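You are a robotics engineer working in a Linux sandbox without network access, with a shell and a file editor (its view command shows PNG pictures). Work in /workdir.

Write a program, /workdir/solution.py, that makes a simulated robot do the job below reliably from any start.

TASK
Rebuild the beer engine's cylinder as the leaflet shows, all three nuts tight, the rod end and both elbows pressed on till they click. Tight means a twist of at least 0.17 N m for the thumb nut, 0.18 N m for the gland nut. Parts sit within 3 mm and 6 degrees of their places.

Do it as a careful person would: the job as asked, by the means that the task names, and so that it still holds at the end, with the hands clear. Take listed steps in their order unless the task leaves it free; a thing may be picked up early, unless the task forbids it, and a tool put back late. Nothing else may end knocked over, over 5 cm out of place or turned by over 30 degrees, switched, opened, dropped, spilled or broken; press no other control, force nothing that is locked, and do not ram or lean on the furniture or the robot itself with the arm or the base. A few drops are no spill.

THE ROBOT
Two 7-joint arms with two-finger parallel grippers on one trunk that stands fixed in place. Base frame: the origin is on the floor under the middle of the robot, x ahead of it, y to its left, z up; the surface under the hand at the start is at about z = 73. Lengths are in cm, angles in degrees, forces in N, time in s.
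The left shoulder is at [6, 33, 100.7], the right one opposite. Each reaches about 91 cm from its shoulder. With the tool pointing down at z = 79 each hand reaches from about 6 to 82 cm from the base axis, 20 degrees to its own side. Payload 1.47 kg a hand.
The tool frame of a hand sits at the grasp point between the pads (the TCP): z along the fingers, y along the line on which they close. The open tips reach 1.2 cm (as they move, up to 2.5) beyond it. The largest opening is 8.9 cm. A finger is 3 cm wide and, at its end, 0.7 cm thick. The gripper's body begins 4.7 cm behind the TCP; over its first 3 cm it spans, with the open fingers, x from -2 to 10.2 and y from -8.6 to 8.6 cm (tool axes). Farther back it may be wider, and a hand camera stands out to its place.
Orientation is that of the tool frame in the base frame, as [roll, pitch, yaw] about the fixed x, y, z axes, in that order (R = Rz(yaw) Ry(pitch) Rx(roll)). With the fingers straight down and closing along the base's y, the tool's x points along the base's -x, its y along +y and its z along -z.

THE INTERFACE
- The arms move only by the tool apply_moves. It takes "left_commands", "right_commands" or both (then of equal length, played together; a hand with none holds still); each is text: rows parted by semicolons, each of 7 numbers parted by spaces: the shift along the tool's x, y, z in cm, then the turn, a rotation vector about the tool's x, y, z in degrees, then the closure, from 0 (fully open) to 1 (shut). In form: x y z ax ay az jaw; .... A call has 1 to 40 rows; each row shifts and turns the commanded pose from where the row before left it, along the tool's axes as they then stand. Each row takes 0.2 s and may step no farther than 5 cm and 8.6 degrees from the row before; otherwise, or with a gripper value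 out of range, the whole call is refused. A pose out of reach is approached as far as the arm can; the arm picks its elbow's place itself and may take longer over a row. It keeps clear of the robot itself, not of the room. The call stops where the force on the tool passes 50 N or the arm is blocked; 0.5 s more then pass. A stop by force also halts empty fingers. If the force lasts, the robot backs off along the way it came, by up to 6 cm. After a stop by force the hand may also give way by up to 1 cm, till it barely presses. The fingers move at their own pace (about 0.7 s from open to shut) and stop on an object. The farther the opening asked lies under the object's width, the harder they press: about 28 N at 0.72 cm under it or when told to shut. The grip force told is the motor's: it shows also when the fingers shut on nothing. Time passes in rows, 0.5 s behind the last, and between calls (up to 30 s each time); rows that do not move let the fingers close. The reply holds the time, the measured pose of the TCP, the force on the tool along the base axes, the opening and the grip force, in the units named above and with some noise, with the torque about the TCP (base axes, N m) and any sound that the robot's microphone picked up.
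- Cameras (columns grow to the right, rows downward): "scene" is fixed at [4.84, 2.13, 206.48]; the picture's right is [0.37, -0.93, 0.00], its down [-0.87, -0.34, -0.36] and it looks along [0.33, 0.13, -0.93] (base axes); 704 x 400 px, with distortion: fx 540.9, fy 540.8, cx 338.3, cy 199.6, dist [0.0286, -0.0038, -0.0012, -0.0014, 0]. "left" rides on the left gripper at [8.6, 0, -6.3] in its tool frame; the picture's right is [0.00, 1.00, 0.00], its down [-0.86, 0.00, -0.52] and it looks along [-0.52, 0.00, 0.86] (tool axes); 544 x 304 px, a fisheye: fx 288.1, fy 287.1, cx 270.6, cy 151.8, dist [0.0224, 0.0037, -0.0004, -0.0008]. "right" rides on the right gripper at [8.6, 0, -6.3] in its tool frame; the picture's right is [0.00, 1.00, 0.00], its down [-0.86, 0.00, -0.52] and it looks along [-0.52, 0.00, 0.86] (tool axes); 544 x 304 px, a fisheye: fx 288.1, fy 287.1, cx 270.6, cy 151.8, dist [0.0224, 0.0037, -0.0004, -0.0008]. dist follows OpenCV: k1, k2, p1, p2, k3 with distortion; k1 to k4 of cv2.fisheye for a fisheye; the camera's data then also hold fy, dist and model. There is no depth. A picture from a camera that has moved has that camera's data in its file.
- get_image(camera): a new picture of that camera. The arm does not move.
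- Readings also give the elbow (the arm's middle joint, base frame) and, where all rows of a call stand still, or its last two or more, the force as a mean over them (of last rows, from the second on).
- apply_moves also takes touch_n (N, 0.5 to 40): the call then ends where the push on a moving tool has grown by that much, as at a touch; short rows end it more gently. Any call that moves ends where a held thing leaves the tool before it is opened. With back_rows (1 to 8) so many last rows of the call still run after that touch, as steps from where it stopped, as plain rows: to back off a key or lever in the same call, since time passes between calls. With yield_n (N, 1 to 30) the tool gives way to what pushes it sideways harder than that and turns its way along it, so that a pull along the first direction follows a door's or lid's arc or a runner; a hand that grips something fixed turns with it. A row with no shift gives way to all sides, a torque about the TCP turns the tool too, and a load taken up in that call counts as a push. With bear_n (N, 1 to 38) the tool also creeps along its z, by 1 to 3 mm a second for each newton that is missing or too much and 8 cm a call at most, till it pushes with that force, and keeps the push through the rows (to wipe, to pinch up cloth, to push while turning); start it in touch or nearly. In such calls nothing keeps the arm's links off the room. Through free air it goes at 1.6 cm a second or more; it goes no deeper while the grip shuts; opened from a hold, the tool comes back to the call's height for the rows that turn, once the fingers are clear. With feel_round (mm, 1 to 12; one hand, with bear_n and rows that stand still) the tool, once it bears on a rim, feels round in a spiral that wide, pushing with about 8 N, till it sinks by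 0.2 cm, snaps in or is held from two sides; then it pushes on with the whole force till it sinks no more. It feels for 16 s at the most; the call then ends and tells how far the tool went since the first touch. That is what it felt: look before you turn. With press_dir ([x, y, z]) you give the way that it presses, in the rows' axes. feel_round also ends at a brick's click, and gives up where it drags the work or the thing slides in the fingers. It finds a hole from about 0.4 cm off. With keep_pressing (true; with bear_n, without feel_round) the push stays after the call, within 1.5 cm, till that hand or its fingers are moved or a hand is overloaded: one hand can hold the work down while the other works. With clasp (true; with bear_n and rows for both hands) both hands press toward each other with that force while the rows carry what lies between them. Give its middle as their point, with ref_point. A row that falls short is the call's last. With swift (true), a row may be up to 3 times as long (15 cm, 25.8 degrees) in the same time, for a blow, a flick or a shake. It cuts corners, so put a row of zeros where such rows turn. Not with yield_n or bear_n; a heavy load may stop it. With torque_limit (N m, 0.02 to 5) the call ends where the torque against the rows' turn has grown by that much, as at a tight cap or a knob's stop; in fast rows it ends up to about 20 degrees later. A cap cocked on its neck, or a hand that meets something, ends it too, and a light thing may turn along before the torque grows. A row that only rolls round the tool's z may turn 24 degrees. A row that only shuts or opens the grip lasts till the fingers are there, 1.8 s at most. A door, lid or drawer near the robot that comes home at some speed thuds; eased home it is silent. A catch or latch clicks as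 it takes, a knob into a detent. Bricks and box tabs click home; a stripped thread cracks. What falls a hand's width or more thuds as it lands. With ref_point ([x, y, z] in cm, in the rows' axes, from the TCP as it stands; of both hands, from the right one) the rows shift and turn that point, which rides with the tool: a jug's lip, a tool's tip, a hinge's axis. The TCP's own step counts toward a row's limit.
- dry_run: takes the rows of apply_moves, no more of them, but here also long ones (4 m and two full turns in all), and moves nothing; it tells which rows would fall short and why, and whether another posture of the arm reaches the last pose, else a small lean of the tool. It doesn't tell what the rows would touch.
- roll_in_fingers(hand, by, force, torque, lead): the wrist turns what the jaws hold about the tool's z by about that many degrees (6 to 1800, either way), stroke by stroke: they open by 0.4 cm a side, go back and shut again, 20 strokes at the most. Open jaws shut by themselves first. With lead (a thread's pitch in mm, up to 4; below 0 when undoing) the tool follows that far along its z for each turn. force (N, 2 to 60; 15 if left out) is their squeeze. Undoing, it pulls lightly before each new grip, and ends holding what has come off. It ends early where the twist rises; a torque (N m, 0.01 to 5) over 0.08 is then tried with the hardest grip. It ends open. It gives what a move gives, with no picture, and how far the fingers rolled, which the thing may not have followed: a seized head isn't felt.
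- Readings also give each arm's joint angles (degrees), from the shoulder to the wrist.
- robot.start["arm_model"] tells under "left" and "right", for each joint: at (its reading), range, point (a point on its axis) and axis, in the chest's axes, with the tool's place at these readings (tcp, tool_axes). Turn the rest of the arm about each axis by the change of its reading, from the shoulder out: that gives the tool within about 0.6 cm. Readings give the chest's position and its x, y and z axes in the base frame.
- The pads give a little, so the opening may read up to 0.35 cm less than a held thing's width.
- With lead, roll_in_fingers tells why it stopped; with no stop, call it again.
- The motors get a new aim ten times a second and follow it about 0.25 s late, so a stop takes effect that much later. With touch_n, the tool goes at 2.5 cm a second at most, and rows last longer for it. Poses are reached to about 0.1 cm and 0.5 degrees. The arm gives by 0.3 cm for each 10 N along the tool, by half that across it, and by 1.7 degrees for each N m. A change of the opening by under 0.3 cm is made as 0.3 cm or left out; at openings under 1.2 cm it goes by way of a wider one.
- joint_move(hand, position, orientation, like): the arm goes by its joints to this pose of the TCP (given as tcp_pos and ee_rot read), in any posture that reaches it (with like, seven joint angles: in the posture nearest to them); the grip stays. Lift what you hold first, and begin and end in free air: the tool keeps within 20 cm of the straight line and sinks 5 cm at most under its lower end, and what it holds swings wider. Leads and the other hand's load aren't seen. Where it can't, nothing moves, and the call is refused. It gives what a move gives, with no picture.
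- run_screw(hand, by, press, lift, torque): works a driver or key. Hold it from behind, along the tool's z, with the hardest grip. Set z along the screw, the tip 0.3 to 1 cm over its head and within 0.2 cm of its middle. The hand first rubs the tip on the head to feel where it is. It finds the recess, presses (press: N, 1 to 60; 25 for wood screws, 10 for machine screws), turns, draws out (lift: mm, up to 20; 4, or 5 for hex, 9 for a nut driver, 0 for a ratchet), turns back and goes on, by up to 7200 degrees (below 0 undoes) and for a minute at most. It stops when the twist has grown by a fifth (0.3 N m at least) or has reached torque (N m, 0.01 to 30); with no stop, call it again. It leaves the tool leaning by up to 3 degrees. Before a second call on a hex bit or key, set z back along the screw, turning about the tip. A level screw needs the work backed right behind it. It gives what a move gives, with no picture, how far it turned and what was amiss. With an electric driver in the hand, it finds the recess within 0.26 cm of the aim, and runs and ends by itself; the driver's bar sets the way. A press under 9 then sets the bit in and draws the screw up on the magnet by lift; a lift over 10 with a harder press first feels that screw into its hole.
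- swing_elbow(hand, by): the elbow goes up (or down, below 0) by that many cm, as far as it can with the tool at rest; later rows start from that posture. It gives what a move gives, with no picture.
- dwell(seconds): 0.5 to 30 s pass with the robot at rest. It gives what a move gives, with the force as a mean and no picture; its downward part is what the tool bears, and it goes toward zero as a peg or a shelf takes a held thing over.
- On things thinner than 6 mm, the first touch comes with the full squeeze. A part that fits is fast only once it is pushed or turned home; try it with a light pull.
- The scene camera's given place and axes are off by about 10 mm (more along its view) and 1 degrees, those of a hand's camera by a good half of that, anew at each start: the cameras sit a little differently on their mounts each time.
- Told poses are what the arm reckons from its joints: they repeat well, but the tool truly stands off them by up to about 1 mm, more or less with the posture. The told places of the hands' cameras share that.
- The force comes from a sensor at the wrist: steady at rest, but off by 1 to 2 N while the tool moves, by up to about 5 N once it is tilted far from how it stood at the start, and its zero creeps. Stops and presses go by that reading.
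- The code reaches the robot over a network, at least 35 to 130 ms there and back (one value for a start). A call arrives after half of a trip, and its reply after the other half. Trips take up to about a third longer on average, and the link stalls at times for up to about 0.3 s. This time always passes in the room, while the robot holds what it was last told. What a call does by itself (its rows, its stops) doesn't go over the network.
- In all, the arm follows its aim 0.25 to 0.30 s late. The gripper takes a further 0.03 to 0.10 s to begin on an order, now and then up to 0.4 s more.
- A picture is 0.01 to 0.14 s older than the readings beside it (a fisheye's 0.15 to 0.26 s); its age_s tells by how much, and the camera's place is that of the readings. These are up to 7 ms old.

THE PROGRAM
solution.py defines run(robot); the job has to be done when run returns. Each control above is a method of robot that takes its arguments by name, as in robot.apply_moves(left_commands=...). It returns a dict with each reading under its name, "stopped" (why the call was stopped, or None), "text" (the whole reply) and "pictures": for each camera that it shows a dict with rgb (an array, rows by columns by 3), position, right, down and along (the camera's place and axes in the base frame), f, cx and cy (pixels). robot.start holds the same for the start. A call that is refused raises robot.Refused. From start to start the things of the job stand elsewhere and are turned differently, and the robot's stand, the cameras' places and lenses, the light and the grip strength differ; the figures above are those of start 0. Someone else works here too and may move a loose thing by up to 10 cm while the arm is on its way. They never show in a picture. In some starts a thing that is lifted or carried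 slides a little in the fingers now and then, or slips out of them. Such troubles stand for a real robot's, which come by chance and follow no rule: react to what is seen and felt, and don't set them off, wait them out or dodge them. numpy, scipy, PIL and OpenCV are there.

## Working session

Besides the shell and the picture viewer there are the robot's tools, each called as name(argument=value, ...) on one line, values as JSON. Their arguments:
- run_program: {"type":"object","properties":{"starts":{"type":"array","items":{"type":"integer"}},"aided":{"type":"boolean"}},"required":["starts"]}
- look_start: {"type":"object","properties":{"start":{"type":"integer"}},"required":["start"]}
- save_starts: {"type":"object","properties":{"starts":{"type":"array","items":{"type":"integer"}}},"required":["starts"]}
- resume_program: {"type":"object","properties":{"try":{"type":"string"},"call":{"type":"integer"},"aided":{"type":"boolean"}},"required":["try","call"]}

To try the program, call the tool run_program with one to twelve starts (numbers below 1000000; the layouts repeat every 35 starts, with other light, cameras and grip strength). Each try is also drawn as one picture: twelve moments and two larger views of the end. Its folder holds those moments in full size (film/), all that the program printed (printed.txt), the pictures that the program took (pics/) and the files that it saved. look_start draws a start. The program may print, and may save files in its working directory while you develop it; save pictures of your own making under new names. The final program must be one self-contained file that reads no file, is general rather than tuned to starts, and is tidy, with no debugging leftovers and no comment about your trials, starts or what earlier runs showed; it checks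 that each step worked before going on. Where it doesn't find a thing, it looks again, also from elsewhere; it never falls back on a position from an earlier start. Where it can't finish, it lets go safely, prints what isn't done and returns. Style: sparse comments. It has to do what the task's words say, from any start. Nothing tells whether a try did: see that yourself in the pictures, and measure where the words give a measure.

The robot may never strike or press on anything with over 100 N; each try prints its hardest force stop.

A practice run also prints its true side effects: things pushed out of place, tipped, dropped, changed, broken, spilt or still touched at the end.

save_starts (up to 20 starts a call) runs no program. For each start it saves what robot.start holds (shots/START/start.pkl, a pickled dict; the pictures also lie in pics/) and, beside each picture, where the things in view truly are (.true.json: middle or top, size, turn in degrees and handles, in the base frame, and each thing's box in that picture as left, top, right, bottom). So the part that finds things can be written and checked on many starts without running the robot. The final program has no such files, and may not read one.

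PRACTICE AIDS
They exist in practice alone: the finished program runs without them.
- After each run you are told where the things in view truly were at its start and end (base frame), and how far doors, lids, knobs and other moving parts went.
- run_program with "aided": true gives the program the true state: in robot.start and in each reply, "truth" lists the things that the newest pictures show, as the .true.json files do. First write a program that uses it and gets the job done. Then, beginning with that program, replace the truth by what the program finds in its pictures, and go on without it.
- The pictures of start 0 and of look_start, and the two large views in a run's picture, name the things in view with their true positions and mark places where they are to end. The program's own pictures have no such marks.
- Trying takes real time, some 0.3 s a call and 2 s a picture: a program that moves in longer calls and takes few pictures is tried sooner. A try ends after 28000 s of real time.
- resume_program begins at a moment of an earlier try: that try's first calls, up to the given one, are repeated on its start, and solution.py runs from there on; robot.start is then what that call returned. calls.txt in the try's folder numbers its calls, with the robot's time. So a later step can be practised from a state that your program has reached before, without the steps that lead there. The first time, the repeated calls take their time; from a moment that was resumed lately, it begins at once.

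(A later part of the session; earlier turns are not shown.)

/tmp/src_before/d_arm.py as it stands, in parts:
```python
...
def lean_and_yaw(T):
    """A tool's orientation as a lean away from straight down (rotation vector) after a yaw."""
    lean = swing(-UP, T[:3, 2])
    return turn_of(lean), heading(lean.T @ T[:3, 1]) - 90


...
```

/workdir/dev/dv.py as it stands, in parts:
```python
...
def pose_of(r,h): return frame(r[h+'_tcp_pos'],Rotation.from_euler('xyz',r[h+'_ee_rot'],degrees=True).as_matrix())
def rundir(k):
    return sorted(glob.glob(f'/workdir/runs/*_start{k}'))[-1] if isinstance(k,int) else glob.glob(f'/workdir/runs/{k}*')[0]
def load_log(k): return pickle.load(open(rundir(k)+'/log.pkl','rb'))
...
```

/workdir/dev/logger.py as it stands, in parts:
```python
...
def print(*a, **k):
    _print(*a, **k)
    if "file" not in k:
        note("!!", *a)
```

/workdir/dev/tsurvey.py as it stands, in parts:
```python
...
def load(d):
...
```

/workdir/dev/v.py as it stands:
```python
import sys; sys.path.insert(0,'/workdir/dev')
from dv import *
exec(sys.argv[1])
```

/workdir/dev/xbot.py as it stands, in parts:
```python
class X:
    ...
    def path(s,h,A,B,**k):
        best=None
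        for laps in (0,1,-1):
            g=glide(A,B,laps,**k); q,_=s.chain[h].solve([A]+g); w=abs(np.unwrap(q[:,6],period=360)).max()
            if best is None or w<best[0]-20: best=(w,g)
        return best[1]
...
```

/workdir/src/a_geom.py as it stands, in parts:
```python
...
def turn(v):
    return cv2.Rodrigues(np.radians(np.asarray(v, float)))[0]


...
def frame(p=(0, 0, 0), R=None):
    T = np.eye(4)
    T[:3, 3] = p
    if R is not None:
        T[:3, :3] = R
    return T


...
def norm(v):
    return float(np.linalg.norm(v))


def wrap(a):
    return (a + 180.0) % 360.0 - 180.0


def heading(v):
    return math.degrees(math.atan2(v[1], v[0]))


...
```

```bash
cd /workdir && grep -v "  fit" runs/030_start71/notes.txt | grep -v "TORQUE" | cut -c1-190 | sed -n '/# piston/,$p'
```

```text
[160] # piston
[160] move piston left p0 w1.0 s4.3 
[168] close True 0.99 27.6 err [ 0.09  0.13 -0.  ] tilt 0/0
[171] hold err [ 0.15  0.13 -0.02] tilt 1/0
[177] lower -0.05 [-0.06 -0.06  2.6 ] err [ 0.13  0.11 -0.01] tilt 0/0
[180] seated piston (0.0,-0.0,3.2-24.2 y-132 t0) saw (array([-0.01,  0.  , -0.03]), 'tilt 0 yaw -0.0') merit 0.44 n 221
[180] == state 06
[180] # flap
[186] tip [ 0.08 -0.04  0.  ] (0.0,-0.0,3.2-24.2 y-132 t0)
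[186] move piston flap left p0 w3.4 s4.2 
[194] close True 3.29 7.6 err [0.01 0.1  0.  ] tilt 0/0
[197] hold err [0.08 0.14 0.05] tilt 0/0
[200] lower 12.81 [0.08 0.04 0.06] err [0.05 0.13 0.03] tilt 0/0
[201]   ~ heard: thud
[203] seated piston flap (0.0,-0.0,6.0-6.8 y24 t0) saw None merit 0.24 n 61
[207] seated piston flap (0.0,-0.0,6.0-6.8 y24 t0) saw (array([-0.08, -0.01, -0.09]), 'tilt 1 yaw -0.0') merit 0.00 n 0
[207] == state 07
[207] # upper_seal
[207] move barrel seal left p50 w0.6 s2.0 
[215] close True 0.53 26.7 err [-0.18  0.22  0.17] tilt 3/0
[218] hold err [ 0.11  0.1  -0.2 ] tilt 3/1
[223]   ~ stopped in row 32: TOUCH
[223] lower 0.89 [0.09 0.08 0.7 ] err [ 0.08  0.11 -0.16] tilt 3/0
[226] seated barrel seal (-0.2,-0.1,14.2-15.9 y-11 t7) saw (array([ 0.01, -0.04,  0.3 ]), 'tilt 2 yaw 0.0') merit 0.75 n 215
[240]   ~ stopped in row 3: the held thing left the tool; the commanded pose is now the measured one
[241] press True 0.03:4 0.01:6 -0.00:9 -0.01:12 -0.06:15 0.08:1 -0.01:2 
[244] seated barrel seal (0.0,-0.0,14.4-15.1 y-14 t0) saw (array([ 0.02,  0.03, -0.01]), 'tilt 0 yaw -0.0') merit 0.91 n 257
[244] == state 08
[244] # top_end
[248] tip [ 0.07 -0.07  0.  ] (0.1,-0.1,3.2-24.2 y-131 t0)
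[248] move top end left p30 w2.6 s3.4 
[256] close True 2.6 25.7 err [0.17 0.11 0.01] tilt 0/0
[259] hold err [ 0.1   0.09 -0.  ] tilt 0/1
[264]   ~ stopped in row 25: TOUCH
[264] lower 2.57 [-0.28 -0.05  0.04] err [ 0.11  0.1  -0.  ] tilt 1/0
[265]   ~ the left tool went since the first touch: [-0.16, 0.0, -0.67] | stopped in row 2: it sank and bears again, or is held from two sides; the commanded pose is now the measured one
[265] feel [60.07 16.86 93.18] [-1.09  0.76  5.21] err [0.12 0.14 0.08] tilt 0/1
[267] lower -0.08 [ 0.03 -0.28  1.95] err [0.11 0.14 0.05] tilt 0/0
[268] hold err [0.11 0.14 0.03] tilt 0/0
[280] press True -0.10:6 -0.09:8 -0.10:11 -0.10:14 -0.10:17 -0.10:12 -0.10:7 -0.10:6 -0.09:4 -0.09:4 -0.09:2 -0.07:-0 err [0.16 0.06 0.02] tilt 0/1
[283] seated top end (-1.5,-0.0,15.1-19.5 y-90 t0) saw (array([-0.12, -0.03, -0.07]), 'tilt 1 yaw -0.2') merit 0.78 n 357
[283] == state 09
[283] # first_nut
[283] move thumb nut left p0 w2.4 s4.1 
[293] close True 2.48 23.5 err [0.16 0.08 0.01] tilt 0/0
[296] hold err [0.02 0.   0.03] tilt 0/0
[299]   ~ stopped in row 12: TOUCH
[299] lower -0.05 [0.38 0.75 0.27] err [ 0.03 -0.01  0.06] tilt 0/0
[311] wind False 462 twist 0.02 err [0.05 0.09 0.02] tilt 0/0
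[313] caught True
[345] wind False 1806 twist 0.00 err [0.06 0.12 0.07] tilt 0/0
[348] seated thumb nut (0.0,5.0,16.6-18.4 y79 t0) saw (array([-0.03, -0.02,  0.05]), 'tilt 1 yaw 0.0') merit 0.88 n 88
[348] == state 10
[348] # second_nut
[348] move thumb nut right p30 w2.4 s3.4 
[357] close True 2.39 27.9 err [ 0.07 -0.02  0.01] tilt 0/0
[360] hold err [-0.   -0.06  0.05] tilt 0/0
[363]   ~ stopped in row 11: TOUCH
[363] lower 0.02 [ 0.4  -0.23  0.27] err [0.02 0.01 0.01] tilt 0/0
[391] wind False 454 twist 0.04 err [-0.12 -0.15 -0.2 ] tilt 0/1
[393] caught True
[498] !! second_nut: the thumb nut has left the fingers
[499]   ~ stopped in row 1: the held thing left the tool; the commanded pose is now the measured one
[510] seated thumb nut (0.0,-5.0,16.5-18.3 y15 t0) saw (array([ 0.02, -0.12, -0.5 ]), 'tilt 1 yaw -0.0') merit 0.14 n 188
[520] close True 2.39 24.1 err [ 0.06  0.02 -0.11] tilt 0/0
[620] wind False 402 twist 0.07 err [0.06 0.03 0.06] tilt 0/0
[622] caught True
[892] wind True 1192 twist 0.23 err [0.01 0.08 0.26] tilt 0/0
[895] seated thumb nut (0.0,-5.0,16.4-18.3 y138 t0) saw (array([ 0.01,  0.05, -0.07]), 'tilt 1 yaw 0.0') merit 0.82 n 88
[895] == state 11
[895] # tighten_both
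[902] close True 2.48 23.5 err [0.04 0.15 0.  ] tilt 0/0
[1130] wind True 634 twist 0.23 err [ 0.04  0.15 -0.21] tilt 0/1
[1139] close True 2.44 21.9 err [ 0.05  0.06 -0.11] tilt 0/0
[1152] wind True 31 twist 0.35 err [ 0.06  0.12 -0.17] tilt 0/0
[1161] close True 2.48 23.5 err [ 0.06  0.06 -0.09] tilt 0/0
[1348] wind True 519 twist 0.25 err [ 0.06  0.16 -0.04] tilt 0/0
[1357] close True 2.44 23.1 err [ 0.07  0.06 -0.11] tilt 0/0
[1378] wind True 52 twist 0.31 err [ 0.06  0.11 -0.17] tilt 0/0
[1387] close True 2.48 23.5 err [ 0.04  0.04 -0.1 ] tilt 0/0
[1407] wind True 45 twist 0.31 err [ 0.05  0.12 -0.14] tilt 0/0
[1416] close True 2.44 22.3 err [ 0.05  0.06 -0.11] tilt 0/0
[1428] wind True 30 twist 0.27 err [ 0.02  0.06 -0.12] tilt 0/0
[1430] !! tighten_both: the thumb nuts keep turning
[1437] close True 2.48 22.9 err [ 0.05  0.09 -0.09] tilt 0/0
[1469] wind True 80 twist 0.24 err [ 0.06 -0.   -0.07] tilt 0/0
[1478] close True 2.44 24.9 err [ 0.07  0.05 -0.11] tilt 0/0
[1481] wind True 4 twist 0.28 err [ 0.07  0.03 -0.1 ] tilt 0/0
[1483] == state 12
[1483] # rod_seal
[1483] move rod seal left p0 w1.8 s3.3 
[1491] close True 1.47 6.0 err [0.15 0.14 0.  ] tilt 0/0
[1494] hold err [0.18 0.09 0.  ] tilt 0/0
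[1497]   ~ stopped in row 8: TOUCH
[1497] lower 4.70 [-0.18  0.07 -1.33] err [0.19 0.05 0.03] tilt 1/0
[1524] press True 4.62:3 4.37:6 3.93:7 3.37:6 2.84:6 2.45:7 1.84:6 1.35:7 0.80:6 0.36:6 0.20:9 0.19:11 0.17:13 0.16:16 -0.02:16 -0.02:19 -0.02:22 -0.02:24 -0.02:27 -0.02:18 -0.02:13 -0.01:8 
[1526]   ~ stopped in row 2: TOUCH
[1529] seated rod seal (0.0,-0.0,19.2-20.2 y-154 t0) saw (array([ 0.  ,  0.01, -0.03]), 'tilt 0 yaw -0.0') merit 0.64 n 44
[1529] == state 13
[1529] # gland_nut
[1529] move gland nut left p0 w3.4 s4.0 
[1537] close True 3.4 24.2 err [0.21 0.08 0.01] tilt 0/0
[1540] hold err [ 0.02  0.13 -0.11] tilt 0/3
[1544]   ~ stopped in row 25: TOUCH
[1544] lower 0.16 [-0.14 -0.01  1.48] err [ 0.05  0.1  -0.12] tilt 4/0
[1558] press True 0.16:4 0.07:6 0.07:7 0.06:10 0.06:13 0.06:16 0.06:11 0.06:7 0.06:5 0.06:4 0.06:4 0.06:2 0.06:2 0.06:1 err [ 0.01  0.1  -0.12] tilt 0/0
[1566] wind False 490 twist 0.02 err [ 0.04  0.14 -0.22] tilt 0/0
[1568] caught True
[1586] wind True 1101 twist 0.24 err [ 0.08  0.08 -0.3 ] tilt 0/0
[1589] seated gland nut (0.0,-0.0,18.4-20.4 y52 t0) saw (array([-0.02, -0.04,  0.09]), 'tilt 1 yaw -0.0') merit 0.46 n 103
[1589] == state 14
[1589] # inlet_elbow
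[1589] move inlet elbow right p55 w3.3 s5.2 via [-20.   -0.1   1.1]
[1600] close True 3.29 27.7 err [-0.   -0.1   0.09] tilt 90/90
[1603] hold err [ 0.06 -0.1   0.09] tilt 0/4
[1607]   ~ stopped in row 10: TOUCH
[1607] lower 0.73 [-0.09  1.15  0.99] err [ 0.01 -0.12  0.16] tilt 4/0
[1609] move inlet elbow right p-34 w1.8 s1.7 
[1619] close True 1.79 21.1 err [ 0.1  -0.04  0.01] tilt 0/0
[1622] hold err [-0.03  0.38 -0.03] tilt 0/0
[1624] hold err [ 0.12 -0.06 -0.07] tilt 0/0
[1627]   ~ stopped in row 13: TOUCH
[1627] lower 0.16 [-0.16 -0.14  0.8 ] err [ 0.14 -0.05 -0.01] tilt 0/0
[1632] press True 0.15:3 0.15:4 0.15:6 0.15:4 0.15:3 err [ 0.07 -0.06 -0.  ] tilt 0/0
[1635] seated inlet elbow (-6.6,-0.0,2.2-5.5 y-89 t0) saw (array([-0.  ,  0.02,  0.17]), 'tilt 0 yaw 1.2') merit 0.84 n 89
[1641]   ~ stopped in row 14: TOUCH
[1654]   ~ heard: snap
[1662] press True 0.22:3 0.22:6 0.21:9 0.21:12 0.20:14 0.20:16 0.20:18 0.20:21 0.19:22 0.18:23 0.16:25 0.16:28 0.08:31 0.09:21 0.10:14 0.10:10 0.11:8 0.11:6 0.11:5 0.11:4 0.12:3 
[1665] seated inlet elbow (-6.5,-0.0,2.1-5.4 y-89 t0) saw (array([0.  , 0.01, 0.08]), 'tilt 0 yaw 1.0') merit 0.82 n 78
[1665] == state 15
[1665] # outlet_elbow
[1665] move outlet elbow left p55 w3.3 s5.8 via [-20.   -6.1   1.1]
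[1679] close True 3.31 23.1 err [-0.03  0.05 -0.09] tilt 90/91
[1682] hold err [0.06 0.09 0.  ] tilt 1/0
[1685] lower 0.40 [-0.02 -0.09  0.04] err [ 0.12 -0.01 -0.03] tilt 1/0
[1687] move outlet elbow left p0 w1.8 s2.7 
[1697] close True 1.79 20.0 err [ 0.04 -0.   -0.02] tilt 0/0
[1700] hold err [ 0.12  0.08 -0.08] tilt 1/0
[1705]   ~ stopped in row 12: TOUCH
[1705] lower 0.14 [-0.11 -0.01  0.45] err [ 0.12  0.09 -0.07] tilt 0/0
[1709] press True 0.13:3 0.13:5 0.13:3 0.13:3 err [ 0.06  0.08 -0.06] tilt 0/0
[1712] seated outlet elbow (-5.4,0.1,15.5-18.8 y-87 t0) saw (array([0.01, 0.01, 0.13]), 'tilt 0 yaw 3.4') merit 0.80 n 76
[1721] close True 1.79 19.9 err [0.02 0.06 0.07] tilt 0/0
[1722] turned [-0.01 -0.03  0.02] [-0.04 -0.07  0.  ]
[1725] seated outlet elbow (-5.4,0.1,15.5-18.8 y-91 t0) saw (array([ 0.  , -0.03,  0.15]), 'tilt 1 yaw -0.4') merit 0.82 n 74
[1741]   ~ heard: snap
[1749] press True 0.08:5 0.08:8 0.07:11 0.07:14 0.07:16 0.06:19 0.06:22 0.05:24 0.04:27 -0.04:28 -0.03:19 -0.02:11 -0.02:7 -0.01:7 -0.01:6 -0.01:3 -0.01:3 -0.01:3 
[1752] seated outlet elbow (-5.3,0.1,15.4-18.7 y-91 t0) saw (array([ 0.  , -0.01, -0.03]), 'tilt 0 yaw -1.5') merit 0.84 n 67
[1752] == state 16
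[1752] # rod_end
[1752] move rod end right p62 w1.9 s3.6 
[1764] close True 1.89 23.0 err [-0.19  0.01  0.02] tilt 97/97
[1767] hold err [ 0.05 -0.05  0.19] tilt 0/0
[1770]   ~ stopped in row 10: TOUCH
[1770] lower 0.63 [0.29 0.46 0.8 ] err [-0.01  0.    0.22] tilt 0/0
[1787] press True 0.58:5 0.48:9 0.35:12 0.30:16 0.23:19 0.19:21 0.15:23 0.11:24 -0.98:15 -0.98:11 -0.97:9 -0.97:7 -0.97:5 -0.96:4 -0.97:3 -0.97:3 -0.97:2 err [0.02 0.06 1.33] tilt 1/0
[1790] seated rod end (0.0,-0.0,23.4-27.0 y-72 t1) saw (array([-0.02, -0.07,  0.22]), 'tilt 1 yaw -0.0') merit 0.74 n 65
[1801]   ~ stopped in row 13: TOUCH
[1806]   ~ heard: snap
[1813] press True 0.36:6 0.35:9 0.34:13 0.32:17 0.00:17 0.00:12 -0.01:8 -0.01:6 -0.01:5 -0.01:4 -0.01:3 0.01:3 
[1816] seated rod end (0.0,-0.0,23.0-26.6 y-72 t1) saw (array([ 0.06, -0.03, -0.06]), 'tilt 1 yaw 0.0') merit 0.76 n 46
[1816] == state 17
[1816] !! all done
[1818] !! real 6929 cpu 78
```

```bash
cd /workdir && cat > dev/tnut.py <<'E'
import sys; sys.path.insert(0,'/workdir/dev')
from dv import *
def trace(k,lo,hi,name='thumb nut',every=1):
    log=load_log(k); b,_=pickle.load(open(rundir(k)+'/fits.pkl','rb')); out=[]; prev=None; tot=0; ty=None; tt=0
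    for i,(n,kw,r) in enumerate(log):
        if not lo<=i+b<=hi or n!='apply_moves' or isinstance(r,str): continue
        h='left' if 'left_commands' in kw else 'right'; T=pose_of(r,h)
        ts=[t for t in r.get('truth') or [] if t['name']==name]
        t=min(ts,key=lambda t:norm(t['centre']-T[:3,3])) if ts else None
        y=heading(T[:3,1]); d=0 if prev is None else wrap(prev-y); prev=y
        if d>0: tot+=d
        if t:
            tt+=0 if ty is None else wrap(ty-t['yaw']); ty=t['yaw']
        if d<-10: out.append('\n[%d back op%.2f/%.0f]'%(i+b,r[h+'_opening'],r[h+'_grasp_force']))
        elif (i%every==0 or d>10): out.append('%d/%d:%.2f%s%s'%(tot,tt,r[h+'_moment'][2],'!' if r['stopped'] else '',' F%s'%np.round(r[h+'_wrist_force']).astype(int).tolist() if d>10 or i%(every*3)==0 else ''))
    print(' '.join(out))
if __name__=='__main__': trace(*eval(sys.argv[1]))
E
python3 dev/tnut.py "71,903,1130,'thumb nut',4"; echo; python3 dev/tnut.py "71,1139,1152"; echo; python3 dev/tnut.py "71,1162,1348,'thumb nut',5"; echo; python3 dev/tnut.py "71,1567,1586,'gland nut'"
```

```text
3/3:0.07 14/14:0.13 26/25:0.14 F[-2, -1, 0] 
[916 back op2.48/24] 47/36:0.10 59/45:0.14 F[1, -4, 0] 71/56:0.16 83/68:0.17 95/79:0.20 F[-1, -1, 3] 107/90:0.21 119/96:0.16 
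[945 back op2.48/25] 128/98:0.05 F[2, 1, 0] 138/101:0.08 151/112:0.23 163/119:0.20 F[1, 0, 0] 175/123:0.14 187/124:0.05 199/130:0.15 F[0, 0, 0] 
[974 back op2.48/24] 208/132:0.15 220/134:0.06 232/140:0.22 F[0, 2, -2] 241/147:0.29 250/151:0.23 262/154:0.14 F[1, 0, -4] 274/155:0.17 283/159:0.20 
[1006 back op2.48/24] 291/162:0.12 F[1, -1, 0] 303/163:0.13 312/166:0.17 324/171:0.21 F[1, -1, -5] 336/173:0.09 348/174:0.21 357/178:0.25 F[1, 0, 1] 369/180:0.16 
[1037 back op2.48/24] 378/181:0.22 390/184:0.15 F[-1, 0, 0] 402/185:0.10 414/186:0.21 426/188:0.19 F[0, -1, 2] 438/189:0.12 450/190:0.27 
[1066 back op2.48/23] 459/192:0.06 F[0, 0, 0] 471/192:0.12 481/194:0.27 491/195:0.11 F[-1, 0, 1] 503/196:0.05 512/197:0.20 524/199:0.20 F[1, 0, -2] 536/199:0.09 
[1097 back op2.44/23] 545/201:0.15 557/201:0.04 F[0, 0, 4] 569/202:0.25 581/203:0.16 593/203:0.07 F[2, -1, 0] 605/205:0.19 617/205:0.08 
[1126 back op2.44/24] 626/206:0.23 F[2, 2, 3]

0/0:0.01 0/0:-0.13! F[2, -1, 0] 3/0:0.32 3/0:0.13 6/0:0.22 F[-2, 1, 0] 9/0:0.23 12/0:0.13 15/0:0.07 F[-1, -2, -1] 19/0:0.15 21/0:0.05 24/0:0.16 F[-4, 1, -1] 27/0:0.24 30/0:0.37 30/0:0.34 F[-4, -1, 0]

8/1:0.13 23/2:0.23 F[-4, 0, 0] 36/3:0.21 
[1177 back op2.48/25] 47/4:0.22 62/5:0.21 F[-2, -4, 4] 77/5:0.19 93/7:0.23 107/7:0.19 F[1, 1, 3] 123/8:0.22 
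[1206 back op2.48/25] 134/8:0.20 146/10:0.19 F[-1, -3, -4] 161/10:0.08 173/11:0.26 188/11:0.11 F[-1, 1, 4] 203/12:0.19 
[1237 back op2.48/26] 214/12:0.08 229/14:0.23 F[1, 3, -7] 245/14:0.12 257/15:0.19 272/15:0.15 F[2, -2, 1] 286/16:0.21 
[1267 back op2.48/24] 298/16:0.10 313/17:0.25 F[-3, 2, -3] 328/18:0.11 343/19:0.29 352/20:0.23 F[3, 1, 3] 367/20:0.02 
[1298 back op2.48/24] 379/20:0.09 396/20:-0.14! F[-1, 0, 0] 411/21:0.16 426/22:0.20 441/22:0.18 F[1, 0, 0] 456/22:0.11 
[1326 back op2.44/23] 468/23:0.12 483/23:0.23 F[-1, -3, -2] 495/24:0.22 510/24:0.08

0/0:0.01 0/0:0.01 
[1569 back op3.47/28] 140/142:0.00 F[-3, -1, 0] 
[1571 back op3.47/28] 280/280:-0.01 F[-4, -1, 0] 
[1573 back op3.36/25] 420/420:-0.01 F[-2, 1, 2] 
[1575 back op3.47/27] 560/562:-0.01 F[-2, 2, 0] 
[1577 back op3.47/27] 590/585:-0.06! F[-3, 0, 1] 593/586:-0.07 595/586:-0.02 599/589:0.05 F[-3, -1, 1] 602/591:0.13 604/594:0.17 607/596:0.24 F[1, -3, 2] 610/598:0.34 611/598:0.22
```

```bash
cd /workdir && python3 dev/tnut.py "71,393,500,'thumb nut',2"; python3 dev/v.py "calls(71,490,500,'right')"; python3 dev/tnut.py "71,521,892,'thumb nut',7"
```

```text
8/8:0.09 
[395 back op2.48/24] 92/92:0.06! F[1, 0, 0] 
[397 back op2.44/28] 95/95:0.02 101/101:0.00 107/107:-0.01 F[2, -4, 3] 113/113:-0.01 176/175:0.07 F[0, -4, 1] 
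[407 back op2.48/23] 260/257:0.09 F[2, -1, 0] 
[409 back op2.48/25] 344/341:0.08! F[1, -1, 0] 
[411 back op2.48/25] 347/344:-0.01 354/350:-0.01 F[1, -4, 3] 359/356:0.01 365/361:0.01 428/423:0.08 F[-3, -5, 3] 
[421 back op2.44/28] 511/506:0.11 F[-7, -4, 2] 
[423 back op2.44/24] 596/593:0.06! F[1, -1, 0] 
[425 back op2.48/23] 599/596:0.01 F[3, 0, 2] 605/603:-0.03 611/609:-0.02 617/614:0.00 F[2, -3, 4] 680/678:0.10 F[-1, -4, 2] 
[435 back op2.48/23] 763/762:0.06! F[1, 0, 1] 
[437 back op2.48/25] 766/766:-0.05 F[4, 2, 2] 772/771:-0.03 779/778:-0.03 784/783:-0.01 F[4, 0, 4] 847/846:0.09 F[-1, -3, 3] 
[447 back op2.44/25] 930/928:0.14! F[-2, 0, 0] 
[449 back op2.39/27] 933/934:-0.03 F[4, 1, 1] 939/939:-0.04 946/946:-0.04 952/952:-0.04 F[4, 0, 1] 1014/1014:0.08 F[-2, -5, 0] 
[459 back op2.44/23] 1098/1103:0.05! F[-1, 0, 0] 
[461 back op2.48/23] 1101/1106:-0.05 F[3, 2, 2] 1107/1112:-0.09 1113/1118:-0.05 1119/1124:-0.02 F[3, -2, 4] 1182/1188:0.07 F[-1, -3, 2] 
[471 back op2.48/23] 1265/1274:0.09! F[-3, 0, 0] 
[473 back op2.48/24] 1268/1277:-0.05 F[3, 4, 1] 1275/1283:-0.07 1281/1290:-0.04 1287/1295:-0.05 F[3, 2, 2] 1349/1358:0.08 F[-1, 1, 1] 
[483 back op2.48/25] 1433/1437:0.04! F[-1, -1, 0] 
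[485 back op2.44/27] 1436/1442:-0.08 F[6, 0, 2] 1442/1448:-0.13 1448/1454:-0.07 1454/1459:-0.08 F[5, -8, 2] 1516/1522:0.03 F[-1, -8, 0] 
[495 back op2.48/23] 1594/1581:0.06! F[0, 0, 0] 
[498 back op1.24/8] 1597/1588:-0.01
490 apply 3  [61.01 11.03 93.2 ] [-179.8  -29.7  101.9] op 2.44 27.5 F [7.8, -5.1, 1.9] M [-0.26, -0.21, -0.07] 
491 apply 3  [60.96 11.01 93.2 ] [-179.9  -29.8   99.2] op 2.44 27.6 F [7.3, -5.7, 2.1] M [-0.29, -0.09, -0.08] 
492 apply 3  [60.91 11.02 93.21] [-179.7  -29.9   96. ] op 2.44 27.7 F [4.9, -8.0, 2.4] M [-0.28, -0.31, -0.08] 
493 apply 3  [60.84 10.99 93.22] [-179.8  -29.9   93.1] op 2.44 27.4 F [5.5, -8.0, 2.4] M [-0.28, -0.06, -0.04] 
494 apply 9 {'torque_limit': 0.15} [59.96 11.45 93.2 ] [-179.6  -29.6   33.4] op 2.44 27.8 F [-0.8, -7.7, 0.5] M [-0.03, -0.1, 0.03] 
495 apply 7 {'swift': True} [60.98 11.63 93.13] [179.7 -30.3 117.4] op 2.48 23.0 F [2.6, 2.1, 1.6] M [-0.15, -0.31, -0.04] 
496 apply 12 {'torque_limit': 0.15} [60.39 11.71 93.14] [-179.8  -30.2   38.9] op 2.44 22.5 F [-0.2, -0.5, -0.2] M [0.09, 0.07, 0.06] STOP
497 apply 3  [60.37 11.71 93.13] [-179.5  -30.6   36.1] op 2.44 22.7 F [3.0, 5.7, -0.6] M [0.26, -0.02, 0.12] 
498 apply 7 {'swift': True} [61.53 10.41 93.65] [179.7 -29.6 116.3] op 1.24 7.6 F [3.9, -1.2, 5.8] M [-0.18, -0.44, -0.17] 
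499 apply 3  [61.4  10.4  93.68] [179.7 -29.5 116.6] op 1.52 0.1 F [-0.6, 0.5, 2.3] M [-0.22, -0.14, -0.02] STOP
500 apply 1  [61.39 10.4  93.66] [179.7 -29.5 116.6] op 3.52 0.1 F [-0.6, 0.9, 1.4] M [-0.24, -0.14, -0.01] 
41/42:0.02 F[5, -2, 2] 
[523 back op2.48/23] 114/114:-0.04! F[2, 0, 1] 116/117:0.08 F[5, -2, 0] 
[528 back op2.48/23] 135/135:0.11 156/141:-0.12! F[0, -2, 0] 171/154:0.18 192/165:0.18 F[7, -1, 1] 
[551 back op2.44/27] 210/170:0.23 231/175:0.16 252/180:0.22 F[-2, -2, 0] 273/184:0.11 
[580 back op2.48/24] 291/188:0.17 311/189:-0.08! F[-1, 0, 1] 332/194:0.09 353/197:0.25 
[609 back op2.44/24] 389/203:0.20 406/203:-0.15! 427/206:0.14 F[0, 0, 0] 445/208:0.20 
[641 back op2.48/25] 463/209:0.12 484/212:0.16 F[-2, -2, 1] 504/213:0.23 526/215:-0.02 
[670 back op2.48/23] 542/216:0.11 F[0, -3, 2] 563/218:0.21 584/219:-0.05 603/221:0.08 F[2, -2, 1] 
[699 back op2.48/24] 622/220:0.13 642/221:-0.09! 663/222:0.00 F[-1, -3, -1] 689/223:0.11 
[726 back op2.44/23] 709/223:0.12 729/223:-0.07! F[-1, -1, 1] 750/224:0.03 775/225:0.08 
[754 back op2.44/22] 791/225:0.12 F[0, 0, 3] 812/225:0.00 832/226:0.06 854/227:0.18 F[3, 1, 0] 
[783 back op2.39/28] 872/227:0.22 894/228:0.03 916/229:0.06 F[2, -1, 0] 940/230:0.14 
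[810 back op2.44/24] 956/230:-0.07! 977/230:-0.07 F[-3, -2, 2] 999/231:0.01 1024/231:0.09 
[838 back op2.44/23] 1040/231:-0.09! F[1, 0, 1] 1061/232:0.03 1082/233:0.15 1103/233:0.26 F[2, 0, 0] 
[867 back op2.44/24] 1120/234:0.02 1141/235:0.12 1162/236:0.24 F[-1, 0, 0] 1183/236:0.14
```

```bash
cd /workdir && cat > /tmp/q.py <<'E'
import sys; sys.path.insert(0,'/workdir/dev')
from dv import *
log=load_log(71); h='right'; nut=np.array([60.8,12.0,90.4])
for i in list(range(403,410))+list(range(468,473))+list(range(480,500)):
    n,kw,r=log[i]
    if n!='apply_moves': continue
    T=pose_of(log[i-1][2],h); 
    for row in kw[h+'_commands'].split(';'):
        v=np.array(row.split(),float); T=T@frame(v[:3],turn(v[3:6]))
    P=pose_of(r,h); Rz=turn((0,0,-lean_and_yaw(P)[1]))
    print(i,kw[h+'_commands'].count(';')+1,'S' if r['stopped'] else ' ','yaw %.0f'%lean_and_yaw(P)[1],'tcp-nut',(Rz@(P[:3,3]-nut)).round(2),'meas-rows',(Rz@(P-T)[:3,3]).round(2),'F',(Rz@r[h+'_wrist_force']).round(1),r[h+'_opening'],r[h+'_joint angles'], r['time'])
print(log[498][1]); print(log[498][2]['text'])
E
python3 /tmp/q.py; cat > dev/steps.py <<'E'
import sys; sys.path.insert(0,'/workdir/dev')
from dv import *
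import re
for k in sys.argv[1:]:
    k=int(k) if k.isdigit() and len(k)!=3 else k
    log=load_log(k); b,_=pickle.load(open(rundir(k)+'/fits.pkl','rb')); out=[]
    def t(i):
        while not(isinstance(log[i][2],dict) and 'time' in log[i][2]): i-=1
        return log[i][2]['time']
    ms=[(int(m[1])-b,m[2]) for m in re.finditer(r'\[(\d+)\] # (\w+)',open(rundir(k)+'/notes.txt').read())]+[(len(log)-1,'')]
    print(k,' '.join('%s %.0f/%d'%(n[:9],t(j)-t(i),j-i) for (i,n),(j,_) in zip(ms,ms[1:])))
E
python3 dev/steps.py 71 72 81
```

```text
403 3   yaw -81 tcp-nut [ 0.62 -0.02  3.18] meas-rows [ 0.02 -0.01 -0.01] F [4.5 0.6 2.6] 2.39 [-2.7, 55.9, 59.1, 70.4, -21.7, 58.5, -55.6] 768.8
404 3   yaw -84 tcp-nut [ 0.62 -0.01  3.17] meas-rows [ 0.01  0.   -0.02] F [3.9 1.7 1.5] 2.39 [-3.4, 54.5, 58.6, 73.0, -21.6, 55.8, -52.4] 770.0
405 3   yaw -87 tcp-nut [ 0.61 -0.01  3.17] meas-rows [ 0.   -0.01  0.  ] F [3.8 1.7 1.3] 2.39 [-3.8, 53.2, 57.9, 75.1, -21.6, 53.5, -49.5] 771.3
406 9   yaw -146 tcp-nut [ 0.64 -0.04  3.15] meas-rows [ 0.12 -0.18 -0.  ] F [2.6 3.6 0.9] 2.39 [16.7, 32.0, 27.7, 93.6, -32.5, 30.5, 27.7] 773.7
407 7   yaw -63 tcp-nut [0.49 0.01 3.14] meas-rows [-0.01  0.18  0.  ] F [0.5 0.9 1.5] 2.48 [7.2, 65.3, 60.0, 46.6, -22.8, 78.7, -74.6] 776.2
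408 12   yaw -147 tcp-nut [0.48 0.   3.11] meas-rows [ 0.02 -0.09 -0.02] F [-0.8  1.6 -0.2] 2.48 [17.0, 32.3, 27.4, 93.1, -32.4, 30.8, 28.0] 779.3
409 7   yaw -63 tcp-nut [0.7 0.  3.1] meas-rows [ 0.21  0.04 -0.01] F [1.2 2.1 1.4] 2.48 [6.7, 64.8, 59.8, 47.7, -22.9, 78.0, -74.5] 781.8
468 3   yaw -84 tcp-nut [ 0.85 -0.    2.95] meas-rows [0.03 0.   0.02] F [2.  2.9 4.4] 2.48 [-3.3, 54.2, 57.8, 73.1, -20.7, 55.8, -53.2] 887.9
469 3   yaw -87 tcp-nut [ 0.86 -0.    2.95] meas-rows [ 0.02 -0.01  0.  ] F [1.4 2.4 4.2] 2.48 [-4.5, 53.5, 58.6, 75.6, -22.3, 53.4, -49.0] 889.1
470 9   yaw -147 tcp-nut [ 0.88 -0.03  2.91] meas-rows [ 0.22 -0.37 -0.01] F [2.  2.  2.3] 2.48 [17.4, 31.5, 26.7, 94.3, -31.6, 30.0, 27.4] 891.5
471 7   yaw -63 tcp-nut [ 0.8  -0.01  2.6 ] meas-rows [ 0.05  0.2  -0.26] F [-1.3  5.7  1.4] 2.48 [5.8, 64.8, 59.8, 49.2, -22.5, 76.9, -74.5] 894.0
472 12 S yaw -147 tcp-nut [ 0.82 -0.03  2.59] meas-rows [ 0.18 -0.33 -0.24] F [ 2.4 -1.  -0.4] 2.48 [16.7, 32.2, 27.6, 93.9, -32.4, 30.4, 28.0] 897.2
480 3   yaw -84 tcp-nut [ 0.82 -0.01  2.88] meas-rows [ 0.02 -0.02  0.02] F [-1.7  3.5  1.5] 2.48 [-4.4, 55.7, 60.3, 73.3, -23.9, 56.0, -51.7] 908.5
481 3   yaw -87 tcp-nut [ 0.79 -0.02  2.88] meas-rows [-0.02 -0.01  0.02] F [-1.2  3.4  1.3] 2.48 [-4.9, 54.3, 59.7, 75.5, -23.9, 53.7, -48.5] 909.8
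482 9   yaw -147 tcp-nut [ 0.82 -0.03  2.84] meas-rows [ 0.19 -0.34 -0.  ] F [ 0.7 -1.3  1.2] 2.48 [16.0, 32.2, 28.5, 93.9, -32.8, 30.7, 27.9] 912.2
483 7   yaw -63 tcp-nut [ 1.02 -0.    2.74] meas-rows [ 0.29  0.19 -0.07] F [-1.   5.6  2.6] 2.48 [5.3, 64.9, 60.8, 49.7, -23.7, 76.9, -74.1] 914.7
484 12 S yaw -146 tcp-nut [ 0.95 -0.05  2.71] meas-rows [ 0.32 -0.33 -0.08] F [1.  0.3 0. ] 2.44 [15.5, 32.3, 29.2, 93.9, -33.2, 31.2, 27.9] 918.0
485 7   yaw -63 tcp-nut [1.03 0.01 2.83] meas-rows [0.3  0.21 0.04] F [1.2 2.5 1.3] 2.44 [6.0, 64.5, 59.4, 48.8, -22.4, 77.3, -74.8] 921.0
486 3   yaw -66 tcp-nut [1.02 0.01 2.81] meas-rows [0.28 0.19 0.03] F [2.7 5.5 1.5] 2.44 [3.6, 62.7, 59.5, 54.2, -22.1, 73.2, -71.3] 922.3
487 3   yaw -69 tcp-nut [1.02 0.01 2.81] meas-rows [0.27 0.12 0.02] F [5.3 6.  1.7] 2.44 [1.7, 61.1, 59.5, 58.5, -21.8, 69.7, -68.2] 923.5
488 3   yaw -72 tcp-nut [ 1.01 -0.01  2.83] meas-rows [ 0.05 -0.02  0.02] F [5.4 8.6 1.5] 2.44 [0.2, 59.6, 59.3, 62.1, -21.6, 66.7, -65.1] 924.8
489 3   yaw -75 tcp-nut [ 1.   -0.01  2.83] meas-rows [ 0.06 -0.01  0.01] F [6.8 5.3 2.1] 2.44 [-1.4, 59.4, 60.9, 64.6, -23.4, 64.6, -61.6] 926.0
490 3   yaw -78 tcp-nut [0.99 0.   2.8 ] meas-rows [ 0.04  0.   -0.02] F [6.6 6.6 1.9] 2.44 [-2.7, 57.9, 60.6, 68.0, -23.2, 61.4, -58.1] 927.3
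491 3   yaw -81 tcp-nut [ 1.  -0.   2.8] meas-rows [ 0.05 -0.02 -0.01] F [6.8 6.3 2.1] 2.44 [-3.7, 56.6, 60.3, 70.9, -23.1, 58.6, -55.3] 928.5
492 3   yaw -84 tcp-nut [0.99 0.01 2.81] meas-rows [ 0.03 -0.03  0.01] F [8.5 4.  2.4] 2.44 [-4.4, 55.3, 59.8, 73.4, -22.9, 56.0, -52.1] 929.8
493 3   yaw -87 tcp-nut [ 1.01 -0.02  2.82] meas-rows [ 0.05 -0.04 -0.01] F [8.3 5.1 2.4] 2.44 [-5.1, 53.9, 59.2, 76.0, -22.9, 53.2, -49.0] 931.0
494 9   yaw -146 tcp-nut [ 1.   -0.01  2.8 ] meas-rows [ 0.29 -0.48 -0.01] F [4.9 6.  0.5] 2.44 [16.8, 31.6, 27.3, 94.6, -31.6, 30.0, 27.2] 933.5
495 7   yaw -63 tcp-nut [ 0.41 -0.01  2.73] meas-rows [-0.47  0.24 -0.02] F [-0.7  3.3  1.6] 2.48 [5.9, 64.9, 60.4, 49.4, -23.0, 76.6, -74.4] 936.4
496 12 S yaw -141 tcp-nut [ 0.5  -0.03  2.74] meas-rows [-0.21 -0.33  0.  ] F [ 0.5  0.3 -0.2] 2.44 [12.8, 33.4, 31.5, 94.1, -31.6, 28.9, 20.5] 939.5
497 3   yaw -144 tcp-nut [ 0.52 -0.02  2.73] meas-rows [-0.19 -0.37 -0.  ] F [-5.8 -2.8 -0.6] 2.44 [14.3, 32.7, 29.8, 94.5, -32.5, 28.5, 24.5] 940.7
498 7   yaw -64 tcp-nut [ 1.75 -0.05  3.25] meas-rows [0.95 0.1  0.54] F [2.8 3.  5.8] 1.24 [4.8, 63.4, 59.2, 50.4, -21.9, 76.6, -74.2] 943.6
499 3 S yaw -63 tcp-nut [ 1.7  -0.18  3.28] meas-rows [-0.05 -0.12  0.03] F [-0.7 -0.3  2.3] 1.52 [4.5, 63.1, 59.2, 51.0, -21.9, 76.5, -74.4] 944.7
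{'right_commands': '0.0000 0.0000 0.0000 0.0000 0.0000 0.0000 0.6475; -0.1000 0.5100 -0.0400 9.7527 -0.7400 -17.3950 0.6475; 0.0300 0.1500 0.0100 10.1293 -0.0286 -17.5847 0.6475; 0.0300 0.1500 0.0200 10.1293 -0.0286 -17.5847 0.6475; 0.0200 0.1400 0.0100 10.1293 -0.0286 -17.5847 0.6475; 0.0000 0.0000 0.0000 0.0000 0.0000 0.0000 0.6475; 0.0000 0.0000 0.0000 0.0000 0.0000 0.0000 0.8277', 'swift': True}
time: 943.6
left_tcp_pos: [30.02, 42.93, 109.98]
left_ee_rot: [179.9, 0.0, -70.1]
left_wrist_force: [0.3, -0.6, 0.4]
left_mean force: [0.19, -0.59, 0.47]
left_moment: [0.08, 0.05, 0.01]
left_opening: 2.99
left_grasp_force: 0.0
left_joint angles: [-12.1, -42.2, -6.4, 130.3, -4.3, 91.8, -87.0]
left_elbow: [-9.61, 30.31, 125.91]
right_tcp_pos: [61.53, 10.41, 93.65]
right_ee_rot: [179.7, -29.6, 116.3]
right_wrist_force: [3.9, -1.2, 5.8]
right_mean force: [4.31, 0.61, 3.93]
right_moment: [-0.18, -0.44, -0.17]
right_opening: 1.24
right_grasp_force: 7.6
right_joint angles: [4.8, 63.4, 59.2, 50.4, -21.9, 76.6, -74.2]
right_elbow: [32.88, -26.2, 111.42]
right joints allow a turn about the tool's z of: [270.0, -110.0]
chest position: [-0.01, -0.01, 100.69]
chest axes: [[1.0, 0.0, 0.0], [0.0, 1.0, 0.0001], [0.0, -0.0001, 1.0]]
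71 survey 81/48 clear_the 0/0 lower_sea 82/39 valve 68/43 barrel 57/30 piston 37/20 flap 48/27 upper_sea 74/37 top_end 65/39 first_nut 156/65 second_nu 823/547 tighten_b 819/588 rod_seal 69/46 gland_nut 127/60 inlet_elb 120/76 outlet_el 145/87 rod_end 109/66
72 survey 52/29 clear_the 0/0 lower_sea 92/48 valve 49/34 barrel 50/29 piston 36/19 flap 43/23 upper_sea 77/45 top_end 53/32 first_nut 164/65 second_nu 564/365 tighten_b 1097/816 rod_seal 64/45 gland_nut 122/58 inlet_elb 115/75 outlet_el 157/84 rod_end 59/33
81 survey 83/50 clear_the 0/0 lower_sea 92/45 valve 54/35 barrel 429/239 piston 36/18 flap 52/29 upper_sea 76/40 top_end 68/37 first_nut 189/77 second_nu 745/492 tighten_b 1087/805 rod_seal 66/44 gland_nut 133/61 inlet_elb 167/95 outlet_el 144/87 rod_end 74/45
```

```bash
cd /workdir && wc -l src/* && cat src/k_nuts.py
```

```text
   220 src/a_geom.py
   178 src/b_shot.py
   170 src/c_models.py
    83 src/d_arm.py
   335 src/e_hand.py
   359 src/f_find.py
   158 src/g_cell.py
   132 src/h_grips.py
   178 src/i_plan.py
   426 src/j_handle.py
    65 src/k_nuts.py
   232 src/l_job.py
     9 src/z_run.py
  2545 total


# ---------------------------------------------------------------- turning nuts

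TIGHT = 0.28


class Winder:
    """Turns the nut that a hand holds clockwise, in strokes about the nut's upright axis."""

    def __init__(self, move, goal, lead):
        self.hand, self.grip, self.span, self.lead = move.hand, move.grip, max(move.seat.rolls), lead
        self.axis = frame((goal @ self.hand.grip)[:3, 3])
        self.start = inv(self.axis) @ above(goal, self.hand.aim[2, 3] - goal[2, 3])
        self.roll = self.turned = 0.0

    def pose(self, roll, turned):
        return self.axis @ shift(z=-min(self.lead * turned / 360, 0.6)) @ spin(z=-roll) @ self.start

    def twist(self):
        return self.hand.moment(self.axis[:3, 3])[2]

    def go_back(self, roll):
        hand, slack = self.hand, self.grip.width + 0.7
        rolls = np.linspace(self.roll, roll, 2 + int(abs(self.roll - roll) / 22))[1:]
        back = hand.rows([self.pose(roll, self.turned) for roll in rolls], hand.aim, slack)
        hand.play([hand.row(opening=slack)] + back + [hand.row(opening=slack), hand.row()], swift=True)
        hand.check_hold()
        self.roll = roll

    def advance(self, by, **how):
        steps = np.linspace(0, by, 2 + int(by / 7.8))[1:]
        reply = self.hand.follow([self.pose(self.roll + a, self.turned + a) for a in steps], **how)
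        gone = by + wrap(heading(self.pose(self.roll + by, 0)[:3, 1]) - heading(self.hand.pose[:3, 1])) * bool(reply["stopped"])
        self.roll, self.turned = self.roll + gone, self.turned + gone
        self.axis[:2, 3] += 0.008 * self.hand.push[:2] * min(gone / 40, 1)
        return reply

    def wind(self, most):
        """Turns until the nut is tight (True) or has gone that many degrees in all."""
        wary = 0
        while self.turned < most:
            if self.roll > self.span - 3:
                self.go_back(-self.span)
            if wary:
                self.advance(3, still=2)
                wary -= 1
            elif self.advance(self.span - self.roll, still=1, torque_limit=0.15)["stopped"]:
                wary = 8
            twist = self.twist()
            if twist > TIGHT:
                self.hand.play([self.hand.row()] * 2)
                if self.twist() > TIGHT - 0.05:
                    return True
            wary = max(wary, 5 * (twist > 0.13))
        return False

    def caught(self):
        """Whether the thread holds against a light pull."""
        hand = self.hand
        before = hand.push[2]
        hand.slide(0.25 * UP, still=2)
        holds = hand.push[2] < before - 3
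        hand.slide(-0.25 * UP, still=1)
        return holds
```

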